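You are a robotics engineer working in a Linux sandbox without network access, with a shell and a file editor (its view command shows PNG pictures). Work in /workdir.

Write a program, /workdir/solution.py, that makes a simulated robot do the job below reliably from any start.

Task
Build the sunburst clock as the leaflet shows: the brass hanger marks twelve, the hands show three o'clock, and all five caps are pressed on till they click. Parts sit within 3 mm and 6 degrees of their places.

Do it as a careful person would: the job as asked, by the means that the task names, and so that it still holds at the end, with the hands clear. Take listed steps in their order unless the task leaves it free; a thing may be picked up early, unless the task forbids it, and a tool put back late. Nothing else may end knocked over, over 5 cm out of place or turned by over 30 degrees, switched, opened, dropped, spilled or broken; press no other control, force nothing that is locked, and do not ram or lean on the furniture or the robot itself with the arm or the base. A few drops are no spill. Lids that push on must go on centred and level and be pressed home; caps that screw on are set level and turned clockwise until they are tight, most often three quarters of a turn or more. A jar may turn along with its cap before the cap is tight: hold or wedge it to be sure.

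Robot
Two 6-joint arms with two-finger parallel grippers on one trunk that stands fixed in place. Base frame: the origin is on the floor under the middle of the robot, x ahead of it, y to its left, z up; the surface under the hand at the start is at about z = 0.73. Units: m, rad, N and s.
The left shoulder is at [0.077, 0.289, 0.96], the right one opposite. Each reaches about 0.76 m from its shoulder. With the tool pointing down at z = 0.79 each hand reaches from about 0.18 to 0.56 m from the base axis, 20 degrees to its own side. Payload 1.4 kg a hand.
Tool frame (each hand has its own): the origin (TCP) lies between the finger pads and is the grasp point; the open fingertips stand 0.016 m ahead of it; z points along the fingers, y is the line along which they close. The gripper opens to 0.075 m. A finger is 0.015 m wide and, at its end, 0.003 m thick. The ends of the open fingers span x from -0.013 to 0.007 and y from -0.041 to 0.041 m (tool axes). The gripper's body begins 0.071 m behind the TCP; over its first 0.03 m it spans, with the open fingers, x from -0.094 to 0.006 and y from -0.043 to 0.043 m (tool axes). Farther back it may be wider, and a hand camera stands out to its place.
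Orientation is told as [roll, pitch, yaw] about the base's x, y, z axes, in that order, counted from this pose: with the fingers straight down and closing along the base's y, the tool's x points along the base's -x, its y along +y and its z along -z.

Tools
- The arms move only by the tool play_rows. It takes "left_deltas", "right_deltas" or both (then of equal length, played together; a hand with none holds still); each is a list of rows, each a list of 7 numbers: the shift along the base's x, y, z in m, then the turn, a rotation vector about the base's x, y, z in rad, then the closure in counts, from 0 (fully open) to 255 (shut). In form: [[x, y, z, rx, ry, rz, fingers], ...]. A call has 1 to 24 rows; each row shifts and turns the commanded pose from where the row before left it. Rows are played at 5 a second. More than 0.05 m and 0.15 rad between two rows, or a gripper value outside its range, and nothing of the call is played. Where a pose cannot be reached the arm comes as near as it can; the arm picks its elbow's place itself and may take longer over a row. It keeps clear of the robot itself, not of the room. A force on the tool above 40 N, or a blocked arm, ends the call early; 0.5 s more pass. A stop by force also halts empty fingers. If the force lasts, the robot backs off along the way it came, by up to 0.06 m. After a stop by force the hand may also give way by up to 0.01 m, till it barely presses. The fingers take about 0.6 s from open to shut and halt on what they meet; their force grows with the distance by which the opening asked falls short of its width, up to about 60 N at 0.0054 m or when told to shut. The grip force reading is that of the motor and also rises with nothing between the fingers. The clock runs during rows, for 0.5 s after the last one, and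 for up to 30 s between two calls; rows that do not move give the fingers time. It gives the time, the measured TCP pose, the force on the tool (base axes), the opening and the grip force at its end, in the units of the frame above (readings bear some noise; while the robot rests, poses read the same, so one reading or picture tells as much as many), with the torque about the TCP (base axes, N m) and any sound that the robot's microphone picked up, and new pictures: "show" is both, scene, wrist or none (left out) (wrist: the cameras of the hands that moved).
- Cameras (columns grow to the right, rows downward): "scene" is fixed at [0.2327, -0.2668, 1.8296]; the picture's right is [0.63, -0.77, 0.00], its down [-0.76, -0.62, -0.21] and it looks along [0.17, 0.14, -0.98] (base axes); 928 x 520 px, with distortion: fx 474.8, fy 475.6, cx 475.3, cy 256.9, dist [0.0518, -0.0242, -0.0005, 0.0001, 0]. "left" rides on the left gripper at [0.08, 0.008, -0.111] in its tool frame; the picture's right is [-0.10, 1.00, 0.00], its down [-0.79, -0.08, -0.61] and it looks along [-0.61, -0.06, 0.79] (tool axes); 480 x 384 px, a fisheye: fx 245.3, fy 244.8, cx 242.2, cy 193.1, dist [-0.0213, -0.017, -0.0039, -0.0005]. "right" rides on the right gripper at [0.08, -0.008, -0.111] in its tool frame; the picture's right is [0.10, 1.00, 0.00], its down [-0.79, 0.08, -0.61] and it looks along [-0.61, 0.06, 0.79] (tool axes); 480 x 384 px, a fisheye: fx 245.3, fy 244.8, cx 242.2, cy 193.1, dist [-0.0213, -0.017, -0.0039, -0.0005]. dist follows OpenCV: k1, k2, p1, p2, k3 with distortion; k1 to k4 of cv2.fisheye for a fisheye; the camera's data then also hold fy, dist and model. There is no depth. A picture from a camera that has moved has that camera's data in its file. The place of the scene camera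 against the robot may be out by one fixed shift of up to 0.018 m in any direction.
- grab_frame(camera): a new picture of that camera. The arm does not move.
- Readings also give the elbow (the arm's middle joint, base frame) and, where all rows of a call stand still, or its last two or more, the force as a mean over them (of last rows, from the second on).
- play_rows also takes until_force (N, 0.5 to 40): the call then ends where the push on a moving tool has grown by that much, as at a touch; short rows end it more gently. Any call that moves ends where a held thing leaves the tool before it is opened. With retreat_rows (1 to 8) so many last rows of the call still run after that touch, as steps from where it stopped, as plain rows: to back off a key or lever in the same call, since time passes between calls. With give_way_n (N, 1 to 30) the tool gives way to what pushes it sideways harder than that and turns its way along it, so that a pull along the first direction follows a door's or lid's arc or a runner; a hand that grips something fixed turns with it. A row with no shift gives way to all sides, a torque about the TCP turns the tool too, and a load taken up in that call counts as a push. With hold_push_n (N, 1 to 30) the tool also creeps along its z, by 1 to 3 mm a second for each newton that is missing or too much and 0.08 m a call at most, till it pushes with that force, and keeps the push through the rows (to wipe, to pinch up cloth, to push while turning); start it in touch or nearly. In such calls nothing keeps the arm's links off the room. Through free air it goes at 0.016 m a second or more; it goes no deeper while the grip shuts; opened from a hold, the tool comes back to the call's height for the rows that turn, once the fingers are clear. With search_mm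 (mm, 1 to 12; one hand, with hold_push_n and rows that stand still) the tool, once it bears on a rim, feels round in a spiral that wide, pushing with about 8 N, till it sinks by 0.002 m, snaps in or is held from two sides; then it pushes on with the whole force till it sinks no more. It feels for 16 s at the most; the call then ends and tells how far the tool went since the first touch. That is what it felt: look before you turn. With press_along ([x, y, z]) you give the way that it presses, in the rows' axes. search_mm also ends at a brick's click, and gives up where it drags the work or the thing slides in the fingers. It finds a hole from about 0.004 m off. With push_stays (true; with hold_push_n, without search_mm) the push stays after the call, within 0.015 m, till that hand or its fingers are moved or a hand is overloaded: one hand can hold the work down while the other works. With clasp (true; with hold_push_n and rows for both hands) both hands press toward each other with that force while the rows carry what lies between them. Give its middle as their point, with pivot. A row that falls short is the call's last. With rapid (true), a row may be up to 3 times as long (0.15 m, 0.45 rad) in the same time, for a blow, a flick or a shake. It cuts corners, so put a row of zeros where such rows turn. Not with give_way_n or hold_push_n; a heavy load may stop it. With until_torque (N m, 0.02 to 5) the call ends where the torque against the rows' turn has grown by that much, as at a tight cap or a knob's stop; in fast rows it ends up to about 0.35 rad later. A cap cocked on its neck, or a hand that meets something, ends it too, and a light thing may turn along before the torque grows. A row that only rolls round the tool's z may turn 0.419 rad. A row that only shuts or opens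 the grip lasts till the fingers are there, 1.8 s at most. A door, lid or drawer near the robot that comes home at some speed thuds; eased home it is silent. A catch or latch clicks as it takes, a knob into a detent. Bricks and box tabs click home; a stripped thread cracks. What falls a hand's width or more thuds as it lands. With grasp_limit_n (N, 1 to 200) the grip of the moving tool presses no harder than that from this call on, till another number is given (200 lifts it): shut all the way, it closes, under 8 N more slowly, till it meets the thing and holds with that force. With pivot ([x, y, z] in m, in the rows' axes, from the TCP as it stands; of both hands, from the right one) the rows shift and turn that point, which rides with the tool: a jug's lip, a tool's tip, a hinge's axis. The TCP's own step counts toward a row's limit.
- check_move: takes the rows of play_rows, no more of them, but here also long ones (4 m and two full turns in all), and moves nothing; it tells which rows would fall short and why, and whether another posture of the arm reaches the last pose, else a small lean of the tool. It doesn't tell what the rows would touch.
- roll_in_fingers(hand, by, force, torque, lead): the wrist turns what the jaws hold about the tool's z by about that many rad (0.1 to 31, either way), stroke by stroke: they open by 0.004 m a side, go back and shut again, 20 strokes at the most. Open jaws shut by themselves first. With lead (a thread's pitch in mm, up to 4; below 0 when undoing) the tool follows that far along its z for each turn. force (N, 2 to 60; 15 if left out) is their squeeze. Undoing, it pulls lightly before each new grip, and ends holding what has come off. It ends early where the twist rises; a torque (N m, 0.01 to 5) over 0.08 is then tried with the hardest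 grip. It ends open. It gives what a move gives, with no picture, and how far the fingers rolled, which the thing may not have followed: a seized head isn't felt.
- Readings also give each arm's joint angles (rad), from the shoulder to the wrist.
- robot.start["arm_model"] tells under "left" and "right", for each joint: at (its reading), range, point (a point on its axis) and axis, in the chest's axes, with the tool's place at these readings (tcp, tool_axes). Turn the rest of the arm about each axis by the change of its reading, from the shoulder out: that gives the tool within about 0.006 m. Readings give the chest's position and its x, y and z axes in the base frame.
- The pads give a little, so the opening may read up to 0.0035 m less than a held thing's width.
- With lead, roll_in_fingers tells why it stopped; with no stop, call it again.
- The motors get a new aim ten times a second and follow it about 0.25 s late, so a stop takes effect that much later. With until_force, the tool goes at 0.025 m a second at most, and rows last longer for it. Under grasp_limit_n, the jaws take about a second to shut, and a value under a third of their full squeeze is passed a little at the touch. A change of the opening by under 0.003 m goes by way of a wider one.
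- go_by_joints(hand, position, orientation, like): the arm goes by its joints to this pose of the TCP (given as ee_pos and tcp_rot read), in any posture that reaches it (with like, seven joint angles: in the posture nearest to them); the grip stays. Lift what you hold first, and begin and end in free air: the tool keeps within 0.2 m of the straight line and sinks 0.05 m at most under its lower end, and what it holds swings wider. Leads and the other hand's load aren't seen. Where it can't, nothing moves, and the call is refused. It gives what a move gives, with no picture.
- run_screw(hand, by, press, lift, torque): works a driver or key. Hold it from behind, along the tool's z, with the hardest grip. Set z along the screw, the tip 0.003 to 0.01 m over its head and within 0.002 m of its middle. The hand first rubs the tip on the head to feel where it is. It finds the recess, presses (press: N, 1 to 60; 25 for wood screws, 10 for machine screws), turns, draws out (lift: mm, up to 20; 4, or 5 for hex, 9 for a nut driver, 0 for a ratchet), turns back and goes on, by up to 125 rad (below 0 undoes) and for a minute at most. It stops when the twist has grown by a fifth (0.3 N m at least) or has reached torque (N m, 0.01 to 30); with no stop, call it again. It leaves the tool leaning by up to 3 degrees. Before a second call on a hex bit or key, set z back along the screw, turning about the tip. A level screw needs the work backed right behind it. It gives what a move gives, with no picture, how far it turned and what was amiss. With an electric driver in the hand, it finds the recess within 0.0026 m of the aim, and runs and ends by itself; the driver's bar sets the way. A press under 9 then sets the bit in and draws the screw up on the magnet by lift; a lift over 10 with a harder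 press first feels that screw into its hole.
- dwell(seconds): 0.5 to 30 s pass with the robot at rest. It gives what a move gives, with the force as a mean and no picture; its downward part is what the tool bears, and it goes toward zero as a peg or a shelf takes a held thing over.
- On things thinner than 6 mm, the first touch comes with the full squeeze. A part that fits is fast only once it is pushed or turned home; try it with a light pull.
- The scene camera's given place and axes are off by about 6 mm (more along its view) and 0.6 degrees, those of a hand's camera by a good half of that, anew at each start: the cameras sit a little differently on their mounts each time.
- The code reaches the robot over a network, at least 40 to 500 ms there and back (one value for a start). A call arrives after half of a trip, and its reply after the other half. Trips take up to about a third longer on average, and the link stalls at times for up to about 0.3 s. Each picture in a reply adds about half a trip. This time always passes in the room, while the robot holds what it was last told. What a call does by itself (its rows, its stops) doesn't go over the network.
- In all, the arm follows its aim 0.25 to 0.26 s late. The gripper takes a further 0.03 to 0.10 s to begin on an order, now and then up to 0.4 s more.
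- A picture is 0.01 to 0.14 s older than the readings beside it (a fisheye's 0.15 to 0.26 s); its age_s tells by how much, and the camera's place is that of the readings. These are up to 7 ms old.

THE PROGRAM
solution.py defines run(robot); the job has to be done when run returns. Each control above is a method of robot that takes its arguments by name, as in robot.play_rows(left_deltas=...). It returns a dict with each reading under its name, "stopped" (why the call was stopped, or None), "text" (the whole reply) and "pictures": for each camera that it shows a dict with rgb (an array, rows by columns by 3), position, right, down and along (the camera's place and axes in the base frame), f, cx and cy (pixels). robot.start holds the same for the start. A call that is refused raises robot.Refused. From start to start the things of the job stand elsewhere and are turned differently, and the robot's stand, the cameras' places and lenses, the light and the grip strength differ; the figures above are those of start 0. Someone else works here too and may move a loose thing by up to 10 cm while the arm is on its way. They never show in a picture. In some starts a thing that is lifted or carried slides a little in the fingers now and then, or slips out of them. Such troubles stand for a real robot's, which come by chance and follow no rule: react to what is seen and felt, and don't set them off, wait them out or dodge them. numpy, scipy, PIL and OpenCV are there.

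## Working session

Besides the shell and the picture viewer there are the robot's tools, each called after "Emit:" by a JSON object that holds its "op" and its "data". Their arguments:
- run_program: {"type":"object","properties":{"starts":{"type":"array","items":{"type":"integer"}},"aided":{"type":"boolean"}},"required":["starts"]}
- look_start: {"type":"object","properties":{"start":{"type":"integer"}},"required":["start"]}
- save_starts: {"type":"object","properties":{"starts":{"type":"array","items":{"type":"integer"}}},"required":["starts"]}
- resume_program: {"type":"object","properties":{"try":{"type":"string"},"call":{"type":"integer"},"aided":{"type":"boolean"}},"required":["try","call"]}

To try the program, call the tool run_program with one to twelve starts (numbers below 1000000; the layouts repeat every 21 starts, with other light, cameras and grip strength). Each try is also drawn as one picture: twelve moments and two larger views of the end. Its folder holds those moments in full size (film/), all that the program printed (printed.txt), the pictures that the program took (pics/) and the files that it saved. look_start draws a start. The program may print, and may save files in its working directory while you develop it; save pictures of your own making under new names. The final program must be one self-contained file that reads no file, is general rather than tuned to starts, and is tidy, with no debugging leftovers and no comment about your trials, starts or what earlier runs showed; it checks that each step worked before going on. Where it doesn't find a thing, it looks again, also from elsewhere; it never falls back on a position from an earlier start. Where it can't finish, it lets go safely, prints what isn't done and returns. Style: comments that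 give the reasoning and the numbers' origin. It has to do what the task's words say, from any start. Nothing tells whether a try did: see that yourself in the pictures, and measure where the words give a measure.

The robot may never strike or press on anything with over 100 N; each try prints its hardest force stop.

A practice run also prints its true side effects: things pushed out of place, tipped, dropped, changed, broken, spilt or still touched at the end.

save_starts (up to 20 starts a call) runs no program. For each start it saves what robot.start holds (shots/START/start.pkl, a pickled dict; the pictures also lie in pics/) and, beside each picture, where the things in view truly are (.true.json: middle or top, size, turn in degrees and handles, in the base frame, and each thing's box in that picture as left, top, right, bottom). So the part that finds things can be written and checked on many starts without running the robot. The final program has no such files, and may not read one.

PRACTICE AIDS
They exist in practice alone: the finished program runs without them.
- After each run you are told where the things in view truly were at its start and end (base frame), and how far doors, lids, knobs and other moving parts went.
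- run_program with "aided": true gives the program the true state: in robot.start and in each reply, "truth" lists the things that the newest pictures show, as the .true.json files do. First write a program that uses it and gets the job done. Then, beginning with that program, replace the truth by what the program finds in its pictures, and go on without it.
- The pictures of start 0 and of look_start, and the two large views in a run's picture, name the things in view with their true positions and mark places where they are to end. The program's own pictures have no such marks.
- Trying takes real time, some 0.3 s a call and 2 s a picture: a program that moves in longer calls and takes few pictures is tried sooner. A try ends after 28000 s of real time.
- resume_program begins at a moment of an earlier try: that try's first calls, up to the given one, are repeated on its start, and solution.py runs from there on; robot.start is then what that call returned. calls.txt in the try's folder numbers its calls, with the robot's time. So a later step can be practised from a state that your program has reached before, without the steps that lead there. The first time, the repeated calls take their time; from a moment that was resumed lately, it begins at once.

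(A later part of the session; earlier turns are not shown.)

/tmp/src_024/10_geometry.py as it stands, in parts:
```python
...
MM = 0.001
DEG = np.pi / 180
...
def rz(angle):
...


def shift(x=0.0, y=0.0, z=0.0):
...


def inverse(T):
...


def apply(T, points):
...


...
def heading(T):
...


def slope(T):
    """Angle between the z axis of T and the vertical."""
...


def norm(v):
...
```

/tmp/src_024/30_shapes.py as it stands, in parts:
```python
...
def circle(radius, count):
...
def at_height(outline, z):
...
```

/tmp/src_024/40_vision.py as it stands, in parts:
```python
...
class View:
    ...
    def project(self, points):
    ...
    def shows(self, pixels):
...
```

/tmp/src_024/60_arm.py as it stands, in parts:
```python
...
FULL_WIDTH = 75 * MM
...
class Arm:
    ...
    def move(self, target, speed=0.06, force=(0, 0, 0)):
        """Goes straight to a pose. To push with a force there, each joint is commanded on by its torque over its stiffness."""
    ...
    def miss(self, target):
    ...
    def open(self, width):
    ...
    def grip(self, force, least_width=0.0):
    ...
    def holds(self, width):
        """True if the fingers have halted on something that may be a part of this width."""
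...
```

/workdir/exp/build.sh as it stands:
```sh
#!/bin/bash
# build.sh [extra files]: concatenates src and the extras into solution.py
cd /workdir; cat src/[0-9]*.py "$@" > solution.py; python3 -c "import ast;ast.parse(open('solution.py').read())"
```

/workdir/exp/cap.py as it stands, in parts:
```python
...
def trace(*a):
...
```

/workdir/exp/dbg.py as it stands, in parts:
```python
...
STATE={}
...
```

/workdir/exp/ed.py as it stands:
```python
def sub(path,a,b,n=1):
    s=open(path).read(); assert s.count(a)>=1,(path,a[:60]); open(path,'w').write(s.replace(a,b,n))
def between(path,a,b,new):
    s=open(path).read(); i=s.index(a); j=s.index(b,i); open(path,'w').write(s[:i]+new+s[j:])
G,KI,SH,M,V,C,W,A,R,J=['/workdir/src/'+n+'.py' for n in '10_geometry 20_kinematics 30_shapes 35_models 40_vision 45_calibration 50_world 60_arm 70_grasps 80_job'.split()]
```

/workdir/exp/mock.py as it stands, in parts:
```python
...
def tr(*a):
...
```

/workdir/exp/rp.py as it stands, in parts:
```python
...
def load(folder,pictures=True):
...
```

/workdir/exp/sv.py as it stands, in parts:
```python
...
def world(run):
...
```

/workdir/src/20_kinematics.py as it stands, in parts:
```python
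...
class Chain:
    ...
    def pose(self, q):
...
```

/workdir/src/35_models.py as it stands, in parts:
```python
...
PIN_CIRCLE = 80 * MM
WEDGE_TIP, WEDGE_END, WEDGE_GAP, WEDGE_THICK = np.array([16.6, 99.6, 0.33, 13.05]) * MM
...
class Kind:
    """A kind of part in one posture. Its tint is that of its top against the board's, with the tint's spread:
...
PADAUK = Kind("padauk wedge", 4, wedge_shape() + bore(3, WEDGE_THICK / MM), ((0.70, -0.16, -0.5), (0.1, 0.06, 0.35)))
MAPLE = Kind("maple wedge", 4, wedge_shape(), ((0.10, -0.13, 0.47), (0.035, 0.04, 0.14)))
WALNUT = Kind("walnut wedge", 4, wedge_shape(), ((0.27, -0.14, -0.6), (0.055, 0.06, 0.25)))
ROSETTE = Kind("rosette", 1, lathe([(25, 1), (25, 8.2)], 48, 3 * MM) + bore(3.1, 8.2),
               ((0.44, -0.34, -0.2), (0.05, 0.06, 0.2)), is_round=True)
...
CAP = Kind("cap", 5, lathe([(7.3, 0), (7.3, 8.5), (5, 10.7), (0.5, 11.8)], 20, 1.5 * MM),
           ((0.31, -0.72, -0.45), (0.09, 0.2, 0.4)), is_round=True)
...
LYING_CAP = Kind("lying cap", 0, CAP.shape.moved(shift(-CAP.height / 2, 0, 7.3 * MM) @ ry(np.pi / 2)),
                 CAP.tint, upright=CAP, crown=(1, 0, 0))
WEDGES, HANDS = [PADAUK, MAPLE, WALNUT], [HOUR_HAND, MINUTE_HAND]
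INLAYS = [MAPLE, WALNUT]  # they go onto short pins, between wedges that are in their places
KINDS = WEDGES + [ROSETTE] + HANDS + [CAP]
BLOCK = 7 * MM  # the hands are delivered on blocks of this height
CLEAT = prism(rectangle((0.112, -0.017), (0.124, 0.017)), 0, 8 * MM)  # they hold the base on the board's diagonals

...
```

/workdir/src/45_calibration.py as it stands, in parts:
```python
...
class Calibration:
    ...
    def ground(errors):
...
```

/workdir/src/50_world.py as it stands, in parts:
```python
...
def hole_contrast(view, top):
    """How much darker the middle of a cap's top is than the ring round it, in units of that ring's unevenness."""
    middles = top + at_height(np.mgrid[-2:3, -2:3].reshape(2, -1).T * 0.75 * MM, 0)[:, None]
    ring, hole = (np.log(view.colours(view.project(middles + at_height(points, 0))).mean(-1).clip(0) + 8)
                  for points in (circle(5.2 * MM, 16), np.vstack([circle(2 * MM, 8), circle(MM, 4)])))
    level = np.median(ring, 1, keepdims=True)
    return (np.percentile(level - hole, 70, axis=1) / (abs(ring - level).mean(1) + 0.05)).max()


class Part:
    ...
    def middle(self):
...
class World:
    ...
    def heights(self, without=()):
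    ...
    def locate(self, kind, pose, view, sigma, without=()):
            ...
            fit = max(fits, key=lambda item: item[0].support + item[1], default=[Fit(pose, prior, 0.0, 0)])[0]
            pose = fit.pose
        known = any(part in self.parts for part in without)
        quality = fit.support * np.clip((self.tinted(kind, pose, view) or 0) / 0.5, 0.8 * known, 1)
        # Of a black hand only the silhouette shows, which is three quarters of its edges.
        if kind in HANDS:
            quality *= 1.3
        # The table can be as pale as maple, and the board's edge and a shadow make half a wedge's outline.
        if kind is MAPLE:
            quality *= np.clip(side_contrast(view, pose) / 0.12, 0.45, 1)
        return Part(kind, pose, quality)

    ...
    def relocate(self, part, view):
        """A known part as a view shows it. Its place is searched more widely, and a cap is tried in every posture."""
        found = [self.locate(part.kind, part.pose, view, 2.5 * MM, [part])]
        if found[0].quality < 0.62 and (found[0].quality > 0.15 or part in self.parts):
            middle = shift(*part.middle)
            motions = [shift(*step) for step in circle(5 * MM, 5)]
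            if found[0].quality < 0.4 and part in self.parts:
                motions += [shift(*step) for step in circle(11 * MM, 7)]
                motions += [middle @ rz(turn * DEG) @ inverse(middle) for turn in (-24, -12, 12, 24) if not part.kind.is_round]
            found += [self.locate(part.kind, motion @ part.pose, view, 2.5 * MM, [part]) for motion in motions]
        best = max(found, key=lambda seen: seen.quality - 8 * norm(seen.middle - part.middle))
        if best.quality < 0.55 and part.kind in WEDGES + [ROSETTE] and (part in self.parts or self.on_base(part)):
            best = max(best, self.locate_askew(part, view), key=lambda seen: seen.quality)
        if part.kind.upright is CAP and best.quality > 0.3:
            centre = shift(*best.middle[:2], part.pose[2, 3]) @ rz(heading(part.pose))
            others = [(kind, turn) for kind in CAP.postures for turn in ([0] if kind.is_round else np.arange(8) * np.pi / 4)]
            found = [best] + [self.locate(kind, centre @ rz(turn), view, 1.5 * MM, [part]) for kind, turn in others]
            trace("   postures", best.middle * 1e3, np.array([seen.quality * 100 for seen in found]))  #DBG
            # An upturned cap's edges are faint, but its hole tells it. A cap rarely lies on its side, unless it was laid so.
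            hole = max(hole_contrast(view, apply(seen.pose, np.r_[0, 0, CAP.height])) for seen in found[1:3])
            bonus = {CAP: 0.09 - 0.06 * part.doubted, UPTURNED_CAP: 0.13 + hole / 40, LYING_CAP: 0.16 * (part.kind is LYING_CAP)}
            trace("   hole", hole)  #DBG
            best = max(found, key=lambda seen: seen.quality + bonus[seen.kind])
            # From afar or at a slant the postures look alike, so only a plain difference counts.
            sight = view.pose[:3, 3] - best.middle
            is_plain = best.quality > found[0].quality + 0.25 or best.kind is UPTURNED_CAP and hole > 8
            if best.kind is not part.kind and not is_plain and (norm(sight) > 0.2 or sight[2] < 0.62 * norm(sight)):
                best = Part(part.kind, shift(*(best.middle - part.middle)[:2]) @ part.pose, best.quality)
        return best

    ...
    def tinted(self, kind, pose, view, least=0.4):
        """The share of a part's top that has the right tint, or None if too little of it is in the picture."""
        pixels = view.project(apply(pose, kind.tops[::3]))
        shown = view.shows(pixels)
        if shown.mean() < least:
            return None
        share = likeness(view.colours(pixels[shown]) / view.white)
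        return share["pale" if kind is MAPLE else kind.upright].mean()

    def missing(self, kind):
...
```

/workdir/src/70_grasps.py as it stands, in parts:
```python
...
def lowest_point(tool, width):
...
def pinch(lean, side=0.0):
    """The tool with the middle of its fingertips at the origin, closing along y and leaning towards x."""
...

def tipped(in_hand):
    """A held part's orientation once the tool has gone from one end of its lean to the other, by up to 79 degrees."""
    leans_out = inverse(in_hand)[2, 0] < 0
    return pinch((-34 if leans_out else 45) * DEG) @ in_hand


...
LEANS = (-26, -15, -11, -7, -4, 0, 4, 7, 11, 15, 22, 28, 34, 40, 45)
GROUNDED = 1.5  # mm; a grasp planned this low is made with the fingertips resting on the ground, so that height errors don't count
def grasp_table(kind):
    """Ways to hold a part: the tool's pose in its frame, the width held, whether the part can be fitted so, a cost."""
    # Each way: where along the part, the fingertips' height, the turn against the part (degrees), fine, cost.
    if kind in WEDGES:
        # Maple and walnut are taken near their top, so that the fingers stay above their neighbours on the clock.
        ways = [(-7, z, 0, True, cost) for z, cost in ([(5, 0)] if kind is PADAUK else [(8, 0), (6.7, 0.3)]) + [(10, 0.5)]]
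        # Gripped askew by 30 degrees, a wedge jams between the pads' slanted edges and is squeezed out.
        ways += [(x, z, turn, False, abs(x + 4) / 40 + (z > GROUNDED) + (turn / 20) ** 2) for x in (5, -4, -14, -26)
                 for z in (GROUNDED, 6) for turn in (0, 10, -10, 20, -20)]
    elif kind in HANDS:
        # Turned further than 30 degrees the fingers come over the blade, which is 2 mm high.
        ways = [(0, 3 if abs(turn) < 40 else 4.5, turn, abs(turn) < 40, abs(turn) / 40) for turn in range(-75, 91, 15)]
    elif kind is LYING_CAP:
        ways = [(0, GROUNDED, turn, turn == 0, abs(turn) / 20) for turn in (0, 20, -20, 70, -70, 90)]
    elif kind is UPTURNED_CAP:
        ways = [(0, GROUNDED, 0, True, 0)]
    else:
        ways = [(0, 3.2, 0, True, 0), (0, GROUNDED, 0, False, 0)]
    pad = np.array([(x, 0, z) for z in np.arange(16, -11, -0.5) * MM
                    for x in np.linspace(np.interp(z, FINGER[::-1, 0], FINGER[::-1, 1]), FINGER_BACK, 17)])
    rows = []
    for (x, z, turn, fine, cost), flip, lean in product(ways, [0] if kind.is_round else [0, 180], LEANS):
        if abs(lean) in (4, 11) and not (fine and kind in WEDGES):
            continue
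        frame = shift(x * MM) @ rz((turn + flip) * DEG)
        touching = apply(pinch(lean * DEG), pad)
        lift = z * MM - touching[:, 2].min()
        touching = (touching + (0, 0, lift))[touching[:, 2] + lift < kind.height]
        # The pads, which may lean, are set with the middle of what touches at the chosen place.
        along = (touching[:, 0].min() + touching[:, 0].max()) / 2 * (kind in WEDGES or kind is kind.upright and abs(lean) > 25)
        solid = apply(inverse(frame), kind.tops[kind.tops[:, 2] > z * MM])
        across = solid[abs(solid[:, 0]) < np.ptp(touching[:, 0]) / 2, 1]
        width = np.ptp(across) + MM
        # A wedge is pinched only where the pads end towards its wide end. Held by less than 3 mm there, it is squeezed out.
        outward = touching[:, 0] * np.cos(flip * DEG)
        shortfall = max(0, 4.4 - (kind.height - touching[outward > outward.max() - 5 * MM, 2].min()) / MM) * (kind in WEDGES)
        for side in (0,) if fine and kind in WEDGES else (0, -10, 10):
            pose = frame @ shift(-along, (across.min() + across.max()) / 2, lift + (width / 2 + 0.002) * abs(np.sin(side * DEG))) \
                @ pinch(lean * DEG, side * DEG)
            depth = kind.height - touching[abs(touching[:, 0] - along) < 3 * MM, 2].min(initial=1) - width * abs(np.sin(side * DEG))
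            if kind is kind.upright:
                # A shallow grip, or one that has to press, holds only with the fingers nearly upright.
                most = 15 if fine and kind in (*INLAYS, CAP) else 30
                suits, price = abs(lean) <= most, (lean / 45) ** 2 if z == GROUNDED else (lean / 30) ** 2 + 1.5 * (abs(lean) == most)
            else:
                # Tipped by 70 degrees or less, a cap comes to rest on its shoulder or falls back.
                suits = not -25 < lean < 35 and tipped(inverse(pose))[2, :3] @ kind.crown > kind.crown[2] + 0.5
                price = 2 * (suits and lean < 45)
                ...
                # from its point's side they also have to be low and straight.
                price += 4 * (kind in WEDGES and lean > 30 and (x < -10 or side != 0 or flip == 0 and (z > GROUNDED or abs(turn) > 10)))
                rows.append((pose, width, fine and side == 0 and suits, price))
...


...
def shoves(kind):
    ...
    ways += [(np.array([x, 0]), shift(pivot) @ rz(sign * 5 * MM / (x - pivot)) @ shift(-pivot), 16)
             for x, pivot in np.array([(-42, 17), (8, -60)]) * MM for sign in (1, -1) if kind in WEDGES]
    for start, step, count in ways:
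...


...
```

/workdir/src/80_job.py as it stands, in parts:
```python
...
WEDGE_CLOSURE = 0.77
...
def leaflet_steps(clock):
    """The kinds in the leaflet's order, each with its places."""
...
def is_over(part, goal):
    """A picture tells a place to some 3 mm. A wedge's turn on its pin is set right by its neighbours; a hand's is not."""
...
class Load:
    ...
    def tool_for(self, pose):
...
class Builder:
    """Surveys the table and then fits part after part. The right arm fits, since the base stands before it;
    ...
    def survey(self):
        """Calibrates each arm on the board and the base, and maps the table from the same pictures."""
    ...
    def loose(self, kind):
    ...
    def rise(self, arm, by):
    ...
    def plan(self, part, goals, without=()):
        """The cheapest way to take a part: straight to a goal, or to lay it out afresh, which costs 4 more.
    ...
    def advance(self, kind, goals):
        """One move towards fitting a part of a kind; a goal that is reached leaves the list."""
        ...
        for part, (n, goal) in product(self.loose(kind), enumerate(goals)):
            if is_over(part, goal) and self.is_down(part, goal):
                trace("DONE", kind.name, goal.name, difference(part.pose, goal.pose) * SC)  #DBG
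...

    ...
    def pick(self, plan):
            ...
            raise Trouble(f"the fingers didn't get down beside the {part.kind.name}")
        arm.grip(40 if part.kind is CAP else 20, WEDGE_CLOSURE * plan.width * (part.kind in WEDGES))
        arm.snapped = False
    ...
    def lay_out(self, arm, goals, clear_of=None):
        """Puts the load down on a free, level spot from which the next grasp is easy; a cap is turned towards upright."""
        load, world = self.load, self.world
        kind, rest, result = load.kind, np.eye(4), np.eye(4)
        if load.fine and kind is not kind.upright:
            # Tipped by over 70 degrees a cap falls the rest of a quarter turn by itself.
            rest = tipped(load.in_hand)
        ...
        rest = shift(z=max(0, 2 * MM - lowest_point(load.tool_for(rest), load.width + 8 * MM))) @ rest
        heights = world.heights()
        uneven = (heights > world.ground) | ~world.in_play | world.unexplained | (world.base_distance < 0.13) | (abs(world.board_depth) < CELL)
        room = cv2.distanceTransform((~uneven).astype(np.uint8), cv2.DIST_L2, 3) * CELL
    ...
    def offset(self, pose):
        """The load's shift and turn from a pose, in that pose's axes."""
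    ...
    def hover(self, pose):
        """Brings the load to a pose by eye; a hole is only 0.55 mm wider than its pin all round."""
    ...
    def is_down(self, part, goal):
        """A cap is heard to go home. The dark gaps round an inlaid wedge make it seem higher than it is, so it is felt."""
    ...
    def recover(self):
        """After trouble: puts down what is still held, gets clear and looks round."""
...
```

View /workdir/view/m.png

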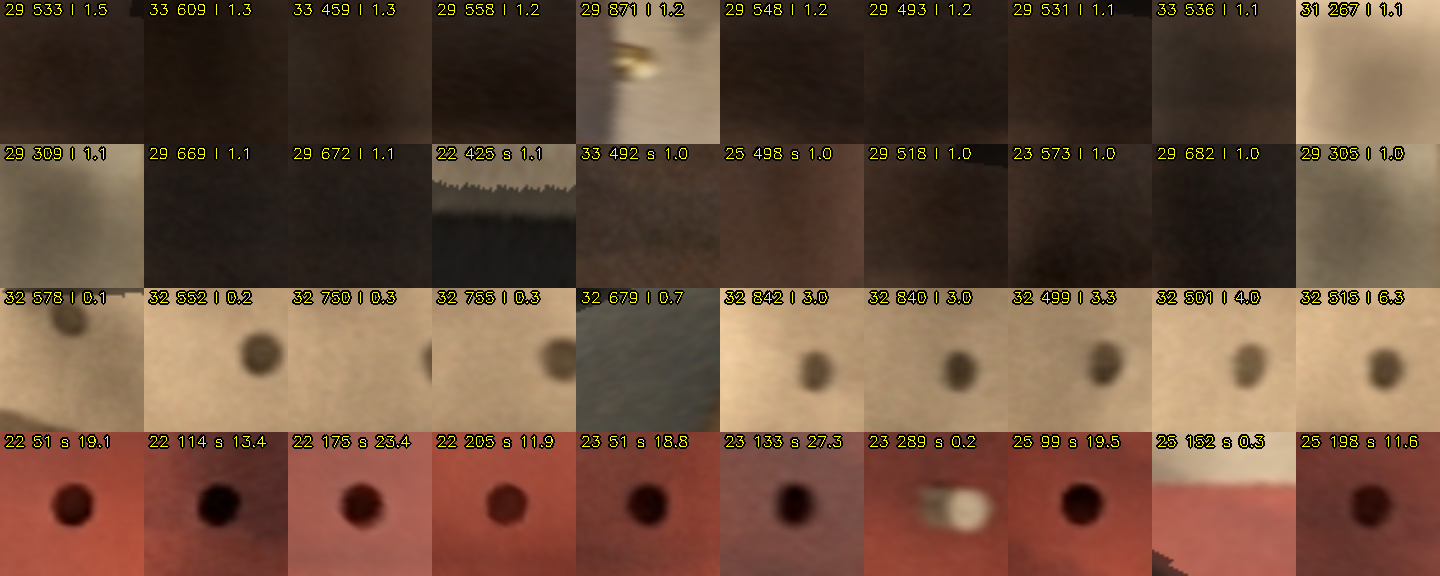

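```bash
cd /workdir; cat > exp/e40.py <<'E'
from ed import *
sub(M,'''INLAYS = [MAPLE, WALNUT]  # they go onto short pins, between wedges that are in their places
''','''INLAYS = [MAPLE, WALNUT]  # they go onto short pins, between wedges that are in their places
# An inlay's hole is blind, so one that has fallen on its face has to be turned over.
UPTURNED = {kind: Kind("upturned " + kind.name, 0, kind.shape, kind.tint, upright=kind, crown=(0, 0, -1)) for kind in INLAYS}
''')
# --- grasps
sub(R,'''def tipped(in_hand):
    """A held part's orientation once the tool has gone from one end of its lean to the other, by up to 79 degrees."""
    leans_out = inverse(in_hand)[2, 0] < 0
    return pinch((-34 if leans_out else 45) * DEG) @ in_hand
''','''def tipped(kind, in_hand):
    """A held part's orientation once the tool has gone from one end of its lean to the other: by up to 79 degrees for a cap,
    and by 108 for a wedge, which then stands on its point and keeps the gripper off the ground."""
    leans_out = inverse(in_hand)[2, 0] < 0
    return pinch((-63 if kind.upright in WEDGES else -34 if leans_out else 45) * DEG) @ in_hand
''')
sub(R,'''    # Each way: where along the part, the fingertips' height, the turn against the part (degrees), fine, cost.
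    if kind in WEDGES:
        # Maple and walnut are taken near their top, so that the fingers stay above their neighbours on the clock.
        ways = [(-7, z, 0, True, cost) for z, cost in ([(5, 0)] if kind is PADAUK else [(8, 0), (6.7, 0.3)]) + [(10, 0.5)]]
''','''    # Each way: where along the part, the fingertips' height, the turn against the part (degrees), fine, cost.
    is_wedge = kind.upright in WEDGES
    if is_wedge:
        # Maple and walnut are taken near their top, so that the fingers stay above their neighbours on the clock.
        ways = [(-7, z, 0, True, cost) for z, cost in ([(5, 0)] if kind is PADAUK else [(8, 0), (6.7, 0.3)]) + [(10, 0.5)]]
        if kind is not kind.upright:
            ways = [(3, GROUNDED, 0, True, 0)]
''')
sub(R,'''    """Ways to hold a part: the tool's pose in its frame, the width held, whether the part can be fitted so, a cost."""''',
      '''    """Ways to hold a part: the tool's pose in its frame, the width held, whether it can be fitted or righted so, a cost."""''')
sub(R,"not (fine and kind in WEDGES):","not (fine and is_wedge):")
sub(R,"/ 2 * (kind in WEDGES or kind is","/ 2 * (is_wedge or kind is")
sub(R,"/ MM) * (kind in WEDGES)","/ MM) * is_wedge")
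sub(R,"(0,) if fine and kind in WEDGES else","(0,) if fine and is_wedge else")
sub(R,'''            else:
                # Tipped by 70 degrees or less''','''            elif is_wedge:
                # Only fingers that lean fully, from the wide end's side, can tip a wedge far enough.
                suits, price = lean == max(LEANS) and flip == 180, (lean / 45) ** 2
            else:
                # Tipped by 70 degrees or less''')
sub(R,"tipped(inverse(pose))[2, :3]","tipped(kind, inverse(pose))[2, :3]")
sub(R,"4 * (kind in WEDGES and lean > 30","4 * (is_wedge and lean > 30")
sub(R,"for sign in (1, -1) if kind in WEDGES]","for sign in (1, -1) if kind.upright in WEDGES]")
# --- world
sub(W,'''"""How much darker the middle of a cap's top is than the ring round it, in units of that ring's unevenness."""''',
      '''"""How much darker a spot on a part's top is than the ring round it, in units of that ring's unevenness."""''')
sub(W,'''        if kind is MAPLE:
            quality *=''','''        if kind.upright is MAPLE:
            quality *=''')
sub(W,'''share["pale" if kind is MAPLE else kind.upright]''','''share["pale" if kind.upright is MAPLE else kind.upright]''')
sub(W,"part.kind in WEDGES + [ROSETTE] and","part.kind.upright in WEDGES + [ROSETTE] and")
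sub(W,"Its place is searched more widely, and a cap is tried in every posture.","Its place is searched more widely, and its posture is checked.")
sub(W,'''        if part.kind.upright is CAP and best.quality > 0.3:
''','''        spot = apply(best.pose, np.r_[0, 0, WEDGE_THICK])
        if part.kind.upright in INLAYS and norm(view.pose[:3, 3] - spot) < 0.2 and view.shows(view.project(spot + at_height(circle(5 * MM, 8), 0))).all():
            # From near by, the grain has a contrast of 1.5 at most, and a hole one of 9 or more.
            best.kind = UPTURNED[part.kind.upright] if hole_contrast(view, spot) > 4 else part.kind.upright
            trace("   hole", hole_contrast(view, spot))  #DBG
        if part.kind.upright is CAP and best.quality > 0.3:
''')
# --- job
sub(J,"            if is_over(part, goal) and self.is_down(part, goal):","            if part.kind is kind and is_over(part, goal) and self.is_down(part, goal):")
sub(J,"* plan.width * (part.kind in WEDGES))","* plan.width * (part.kind.upright in WEDGES))")
sub(J,'''        """Puts the load down on a free, level spot from which the next grasp is easy; a cap is turned towards upright."""''',
      '''        """Puts the load down on a free, level spot from which the next grasp is easy. One that is the wrong way up is tipped."""''')
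between(J,'''        if load.fine and kind is not kind.upright:
''','''        heights = world.heights()
        uneven''','''        is_tipped = load.fine and kind is not kind.upright
        if is_tipped:
            rest = tipped(kind, load.in_hand)
            corners = apply(rest, kind.corners)
        if is_tipped and kind.upright is CAP:
            # Tipped by over 70 degrees a cap falls the rest of a quarter turn by itself.
            rest = shift(*-corners[:, :2].mean(0), -corners[:, 2].min()) @ rest
            crown = rest[:3, :3] @ kind.crown
            kind, result = CAP if crown[2] > 0.7 else LYING_CAP, rz(np.arctan2(crown[1], crown[0]))
        elif is_tipped:
            # From 8 degrees past the upright a wedge topples over its point, and through the open fingers.
            kind, result = kind.upright, rz(heading(rest))
            point = apply(result, np.r_[WEDGE_TIP - PIN_CIRCLE - kind.middle[0], 0, 0])
            rest = shift(*point - corners[corners[:, 2].argmin()]) @ rest @ shift(*kind.middle)
            load.width = FULL_WIDTH - 8 * MM
        # If the part has rolled in the fingers, one of them may reach below it.
        rest = shift(z=max(0, (8 if load.width > 0.06 else 2) * MM - lowest_point(load.tool_for(rest), load.width + 8 * MM))) @ rest
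''')
E
grep -n "def between" -A8 exp/ed.py; grep -n "def heading" -A3 src/10_geometry.py
```

```text
3:def between(path,a,b,new):
4-    s=open(path).read(); i=s.index(a); j=s.index(b,i); open(path,'w').write(s[:i]+new+s[j:])
5-G,KI,SH,M,V,C,W,A,R,J=['/workdir/src/'+n+'.py' for n in '10_geometry 20_kinematics 30_shapes 35_models 40_vision 45_calibration 50_world 60_arm 70_grasps 80_job'.split()]
74:def heading(T):
75-    return np.arctan2(T[..., 1, 0], T[..., 0, 0])
76-
77-
```

```bash
cd /workdir; python3 - <<'E'
s=open('exp/e40.py').read()
s=s[:s.index("between(J,'''        if load.fine and kind")]
s+=r"""
between(J,'''        kind, rest, result = load.kind, np.eye(4), np.eye(4)
''','''        heights = world.heights()
        uneven''','''        let_go, kind, at_rest = load.put_down()
''')
sub(J,"        lying = frames @ result @ shift(*-kind.middle)\n","        lying = frames @ at_rest\n")
sub(J,"frames @ rest @ shift(*-load.kind.middle), Obstacles","frames @ let_go, Obstacles")
sub(J,"load.in_hand[None], load.width, obstacles, 20 * MM, 0.3)[0]","load.in_hand[None], load.opening - 8 * MM, obstacles, 20 * MM, 0.3)[0]")
sub(J,'''        self.part, self.kind, self.width, self.fine = part, part.kind, width, fine
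        self.gripped = self.in_hand = in_hand
''','''        self.part, self.kind, self.width, self.opening = part, part.kind, width, width + 8 * MM
        self.gripped = self.in_hand = in_hand
        self.is_to_be_tipped = fine and part.kind is not part.kind.upright
''')
sub(J,'''        return pose @ inverse(self.in_hand)

''','''        return pose @ inverse(self.in_hand)

    def put_down(self):
        '''+'"'*3+'''How it comes to lie with its middle at the origin: its pose as it is let go, and its kind and pose once at rest.'''+'"'*3+'''
        kind, pose, turn, clearance = self.kind, shift(*-self.kind.middle), 0, 2 * MM
        if self.is_to_be_tipped:
            pose = tipped(kind, self.in_hand)
            corners, crown = apply(pose, kind.corners), pose[:3, :3] @ kind.crown
            if kind.upright is CAP:
                # Tipped by over 70 degrees a cap falls the rest of a quarter turn by itself.
                kind, turn = CAP if crown[2] > 0.7 else LYING_CAP, np.arctan2(crown[1], crown[0])
                pose = shift(*-corners[:, :2].mean(0), -corners[:, 2].min()) @ pose
            else:
                # From 8 degrees past the upright a wedge topples over its point, and through the open fingers.
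                kind, turn, clearance, self.opening = kind.upright, heading(pose), 9 * MM, FULL_WIDTH
                point = apply(rz(turn), np.r_[WEDGE_TIP - PIN_CIRCLE - kind.middle[0], 0, 0])
                pose = shift(*point - corners[corners[:, 2].argmin()]) @ pose
        # If the part has rolled in the fingers, one of them may reach below it.
        return shift(z=max(0, clearance - lowest_point(self.tool_for(pose), self.opening))) @ pose, kind, rz(turn) @ shift(*-kind.middle)

''')
sub(J,'''        part, width = self.load.part, max(self.load.width, arm.width + 2 * MM)
        arm.move(arm.pose)
        arm.open(width + 8 * MM)
''','''        part = self.load.part
        arm.move(arm.pose)
        arm.open(max(self.load.opening, arm.width + 10 * MM))
''')
sub(J,'''        is_level = abs(lowest_point(arm.pose, 0.0) - dial) < 2.6 * MM
''','''        # Fingers that have shut on a wedge's sides would come down on its neighbours.
        is_level = arm.width < 8 * MM and abs(lowest_point(arm.pose, 0.0) - dial) < 2.6 * MM
''')
sub(J,"if they then shut on nothing, it has dropped into place.","if they then close in on nothing, it has dropped into place.")
sub(J,'''            self.hover(shift(*outward * seat[:3, 0]) @ over_pin)
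''','''            aim = shift(*outward * seat[:3, 0]) @ over_pin
            self.hover(aim)
            # A fingertip that has sagged catches on a neighbour's edge, and comes free higher up.
            if self.offset(aim)[0] > 4 * MM:
                arm.move(load.tool_for(shift(z=3 * MM) @ aim), 0.02)
                self.hover(aim)
''')
sub(J,'''            arm.grip(15, WEDGE_CLOSURE * load.width)
''','''            # Free fingers end up to 5 mm from where they are sent.
            arm.grip(15, 0.6 * load.width)
''')
sub(J,'''            if not arm.holds(load.width):
                self.rise(arm, 8 * MM)
                return True
''','''            if arm.width < 0.8 * load.width:
                arm.open(load.width)
                self.rise(arm, 10 * MM)
                return True
''')
"""
open('exp/e40.py','w').write(s)
E
cp -r src /tmp/src_025; PYTHONPATH=exp python3 exp/e40.py && exp/build.sh exp/dbg.py exp/rec.py; grep -n "load.fine\|\.fine" src/80_job.py | cut -c1-120
cat > exp/fl.py <<'E'


# ---- experiment: turns wedges over and back
_hole, _release = hole_contrast, Builder.release
def hole_contrast(view, top):
    h = _hole(view, top)
    return 10 if STATE.get('force') and sys._getframe(1).f_code.co_name == 'relocate' else h
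def release(self, arm, kind, pose):
    if self.load.is_to_be_tipped:
        STATE['force'] = False; STATE['flips'] += 1; trace('TIPPED', arm.miss(arm.pose), (arm.pose @ self.load.in_hand)[:3, 3] * 1e3, np.degrees(slope(arm.pose @ self.load.in_hand)))
    return _release(self, arm, kind, pose)
Builder.release = release
class Done(Exception): pass
_confirm = Builder.confirm
def confirm(self, arm, part):
    r = _confirm(self, arm, part)
    if STATE['flips'] >= 2 and part.kind is part.kind.upright and part in self.world.parts: raise Done
    return r
Builder.confirm = confirm
def build(self):
    self.survey()
    steps = leaflet_steps(self.world.clock)
    for kind, goals in steps[2:0:-1]:
        parts = sorted(self.loose(kind), key=lambda p: self.plan(p, goals).cost)
        self.loose = lambda k: [p for p in Builder.loose(self, k) if p not in parts[1:]]
        parts[0].kind = UPTURNED[kind]; STATE.update(force=True, flips=0)
        for _ in range(9):
            try: self.advance(kind, goals)
            except Done: trace('RIGHTED', kind.name); print('righted', kind.name, STATE['flips'], STATE['robot'].clock); break
            except Trouble as t: print(str(t)[:80]); trace('TROUBLE', t); self.recover()
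            if len(goals) < 4 or STATE['robot'].clock > 480: return
        del self.loose
Builder.build = build
E
cd exp; ls /tmp/st | grep -v hc_ | head; cat mock.py | head -60
```

```text
252:        values = np.where(table.fine, 0.0, np.inf)
255:            values[table.fine] = self.fit_costs(kind, goals, inverse(table.pose[table.fine]), table.width[table.fine
274:            plans.append(Plan(total[n, k], part, arm, grasps[n, k], table.width[n], openings[n, k], table.fine[n],
342:        trace("PICK", part.kind.name, part.middle * 1e3, arm.side, "cost", plan.cost, "risk", plan.risk, "direct" * 
385:        self.load = Load(part, in_hand, plan.width, plan.fine)
024_start211_616.pkl
024_start211_637.pkl
024_start211_682.pkl
024_start211_714.pkl
024_start211_717.pkl
024_start211_723.pkl
024_start211_750.pkl
024_start211_769.pkl
024_start214_947.pkl
024_start214_950.pkl
from dv import *
import solution as S
WW=pickle.load(open('worlds.pkl','rb')); K={k.name:k for k in KINDS+CAP.postures}
class Rb:
    Refused=KeyError
    def __init__(s,start): s.start=start; s.calls=0; s.clock=0; s.cmd={a:reading(start,a) for a in('left','right')}; s.w={'left':.075,'right':.075}; s.B=None
    def reply(s):
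        r=dict(s.start,stopped=None,text='',heard='snap' if s.B and s.B.pressing else None); s.calls+=1
        for a,T in s.cmd.items():
            r[a+'_ee_pos']=T[:3,3]; r[a+'_tcp_rot']=Rotation.from_matrix((T@inverse(DOWN))[:3,:3]).as_euler('xyz'); r[a+'_width']=s.w[a]
        return r
    def go_by_joints(s,**k): return s.reply()
    def play_rows(s,**k):
        for a in s.cmd:
            for row in k.get(a+'_deltas',[]):
                s.cmd[a]=nudge(s.cmd[a],np.array(row[:6])); s.clock+=.2; s.shut=k.get("grasp_limit_n") and row[6] or (row[6] if row[6]==getattr(s,"shut",0) else 0); s.w[a]=s.hold if s.shut else .075*(1-row[6]/255)
                arm=[x for x in s.B.arms if x.side==a][0]
                if arm.chain.margin(arm.chain.joints(s.cmd[a]))<-.15: print('  !! command out of range',arm.chain.joints(s.cmd[a]))
        s.clock+=.9; return s.reply()
Arm.STICTION=Arm.BACKLASH=np.zeros(6); Arm.STIFFNESS=Arm.STIFFNESS*1e6
class M(Builder):
    def survey(s):
        board,clock,fixed,inp,parts,cals=WW[s.n]; W=s.world=World(board); W.clock,W.fixed,W.in_play=clock,fixed.copy(),inp; W.parts=[Part(K[n],T.copy()) for n,T in parts if T[0,3]<.75 or n!='cap']
        caps=[p for p in W.parts if p.kind is CAP]; caps[0].kind=UPTURNED_CAP
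        while W.missing(CAP): W.parts.append(Part(CAP,shift(.3,.2,TABLE)))
        for a in s.arms: a.calibration=cals[a.side]; a.regain_command()
        s.active=s.arms[1]
    pressing=False
    def press_home(s):
        s.pressing=True; r=Builder.press_home(s); s.pressing=False; return r
    def drop_in(s,*a): s.robot.hold=0; return Builder.drop_in(s,*a)
    def touches_dial(s): Builder.touches_dial(s); return s.chance.random()<.7
    def look(s,arm,resting_at=None): s.robot.clock+=2
    def confirm(s,arm,part): s.robot.clock+=2; return True
    def pick(s,plan): s.robot.hold=plan.width; return Builder.pick(s,plan)
    def push_along(s,*a): s.robot.hold=0; r=Builder.push_along(s,*a); p=a[1]; p.pose=resting_poses(p.kind,p.pose,s.world.heights([p]))[0]; return r
World.relocate=lambda s,part,view: part
def tr(*a):
    if a[0] in ('SHOVE','TROUBLE') or (a[0] in('PICK','LAY','FIT') and LOUD): print(*[round(float(x),2) if isinstance(x,(float,np.floating)) else x for x in a])
    if a[0] in('PICK','LAY','FIT','SHOVE'): SEQ.append(a[0][0]+('' if a[0]!='PICK' else a[3][0]+'%.0f'%a[5]))
S.trace=tr; LOUD='-v' in sys.argv; np.set_printoptions(precision=0)
for n in [int(a) for a in sys.argv[1:] if a!='-v']:
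    SEQ=[]; t=time.process_time(); r=Rb(rp.load(f'/workdir/runs/007_start{n}')[0][2]); B=M(r); B.n=n; B.robot=r; r.B=B; B.build(); print(n,'calls',r.calls,'clock %d cpu %d'%(r.clock,time.process_time()-t),''.join(SEQ).replace('P',' '))
```

```bash
cd /workdir/exp; export OMP_NUM_THREADS=1; python3 - <<'E'
s=open('mock.py').read()
s=s.replace("        while W.missing(CAP)","        for k in INLAYS*('-u' in sys.argv): [p for p in W.parts if p.kind is k][1].kind=UPTURNED[k]\n        while W.missing(CAP)").replace("if a!='-v']","if a[0]!='-']")
s=s.replace("def tr(*a):\n","def tr(*a):\n    if a[0]=='PICK': tr.up=a[1].startswith('upturned') and 'cap' not in a[1]\n    if a[0] in('PICK','LAY') and tr.up: print(*[round(float(x),2) if isinstance(x,(float,np.floating)) else x for x in a])\n")
open('mock.py','w').write(s)
E
(python3 mock.py -u 2 10 > /tmp/m1.txt 2>&1 & python3 mock.py -u 4 18 > /tmp/m2.txt 2>&1; wait); cut -c1-170 /tmp/m1.txt /tmp/m2.txt | grep -v SHOVE
```

```text
PICK upturned maple wedge [ 307. -587.  742.] right cost 9.18 risk 1.18   lean 7.0 turn 0.0 z 6.0 w 43.0 57.0
LAY upturned maple wedge [ 460. -460.  739.] cost 2.39 onward 1.47 spare 67.68
PICK upturned maple wedge [ 460. -460.  746.] right cost 5.25 risk 1.25  fine lean 45.0 turn 0.0 z 1.5 w 49.0 63.0
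LAY maple wedge [ 460. -460.  739.] cost 1.21 onward 0.61 spare 67.68
PICK upturned walnut wedge [ 386. -362.  746.] right cost 8.15 risk 0.15   lean 4.0 turn 0.0 z 1.5 w 49.0 63.0
LAY upturned walnut wedge [ 440. -440.  739.] cost 2.07 onward 1.43 spare 76.4
PICK upturned walnut wedge [ 440. -440.  746.] right cost 5.24 risk 1.24  fine lean 45.0 turn 0.0 z 1.5 w 49.0 63.0
LAY walnut wedge [ 440. -460.  739.] cost 1.93 onward 1.4 spare 78.31
2 calls 590 clock 1512 cpu 13  r1F r1F r1F l7L r2F r3F l5L r1F r9L r5L r1FS r6L r1F r4L r1F l5L r1F r5L r1F r8L r5L r1F r1F r4F r4L r4L r1F l5L l4L r2F r2F r1F r3F r4L r1
PICK upturned maple wedge [ 350. -646.  746.] right cost 5.13 risk 1.13  fine lean 45.0 turn 0.0 z 1.5 w 49.0 63.0
LAY maple wedge [ 420. -580.  739.] cost 2.18 onward 1.28 spare 53.48
PICK upturned walnut wedge [395. 196. 737.] left cost 8.86 risk 0.16   lean 0.0 turn 0.0 z 1.5 w 46.0 60.0
LAY upturned walnut wedge [440.   0. 739.] cost 2.43 onward 1.29 spare 49.29
PICK upturned walnut wedge [440.   0. 746.] right cost 5.81 risk 1.11  fine lean 45.0 turn 0.0 z 1.5 w 49.0 63.0
LAY walnut wedge [420. -40. 739.] cost 2.23 onward 1.52 spare 60.87
10 calls 603 clock 1519 cpu 14  r1F r1F r1FSS l7L r1F r2F r5L r1F r5L r1F r5L r1F r1F r1F r2F l9L r6L r2F r4L r4L r4L r1F r4L r1F l5L r1F r8L r4L r1F r2F r3F r7L r1F r10L
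PICK upturned maple wedge [492.  75. 745.] right cost 8.73 risk 0.73   lean 28.0 turn 0.0 z 1.5 w 43.0 57.0
LAY upturned maple wedge [ 460. -480.  739.] cost 3.37 onward 1.59 spare 51.57
PICK upturned maple wedge [ 460. -480.  746.] right cost 5.32 risk 1.32  fine lean 45.0 turn 0.0 z 1.5 w 49.0 63.0
LAY maple wedge [ 440. -480.  739.] cost 1.47 onward 0.68 spare 47.5
PICK upturned walnut wedge [ 275. -515.  737.] right cost 5.21 risk 1.21  fine lean 45.0 turn 0.0 z 1.5 w 49.0 63.0
LAY walnut wedge [ 440. -460.  739.] cost 1.69 onward 0.89 spare 78.31
4 calls 638 clock 1625 cpu 16  r2F r1F l6L r2FS r5L r1F r1F r3F r3F r9L r5L r1F r1F r5L r1F r4F r5L r1FSS l6L r3F l5L l4L r1F r4L r1F l5L r2F l5L r2FS r5L r1F r2F r4F l5L
PICK upturned maple wedge [ 231. -431.  737.] right cost 8.56 risk 0.56   lean 15.0 turn 0.0 z 1.5 w 49.0 63.0
LAY upturned maple wedge [ 380. -580.  739.] cost 2.29 onward 1.29 spare 65.77
PICK upturned maple wedge [ 380. -580.  746.] right cost 5.1 risk 1.1  fine lean 45.0 turn 0.0 z 1.5 w 49.0 63.0
LAY maple wedge [ 380. -580.  739.] cost 1.45 onward 0.81 spare 57.3
PICK upturned walnut wedge [ 338. -465.  745.] right cost 8.15 risk 0.15   lean 0.0 turn 0.0 z 1.5 w 49.0 63.0
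LAY upturned walnut wedge [ 380. -520.  739.] cost 2.08 onward 1.32 spare 63.03
PICK upturned walnut wedge [ 380. -520.  746.] right cost 5.14 risk 1.14  fine lean 45.0 turn 0.0 z 1.5 w 49.0 63.0
LAY walnut wedge [ 380. -520.  739.] cost 1.31 onward 0.76 spare 70.67
18 calls 571 clock 1409 cpu 10  r1F r1F r2F l6L r2F r1F r1F r5L r1F r9L r5L r1F r1F r4F r1F r5L r1F r4F r8L r5L r1F r1F r1F r3F r4L r4L r1F r2F r1F r3F r5L r1F
```

```bash
cd /workdir; exp/build.sh exp/dbg.py exp/fl.py exp/rec.py
```

```text
(no output)
```

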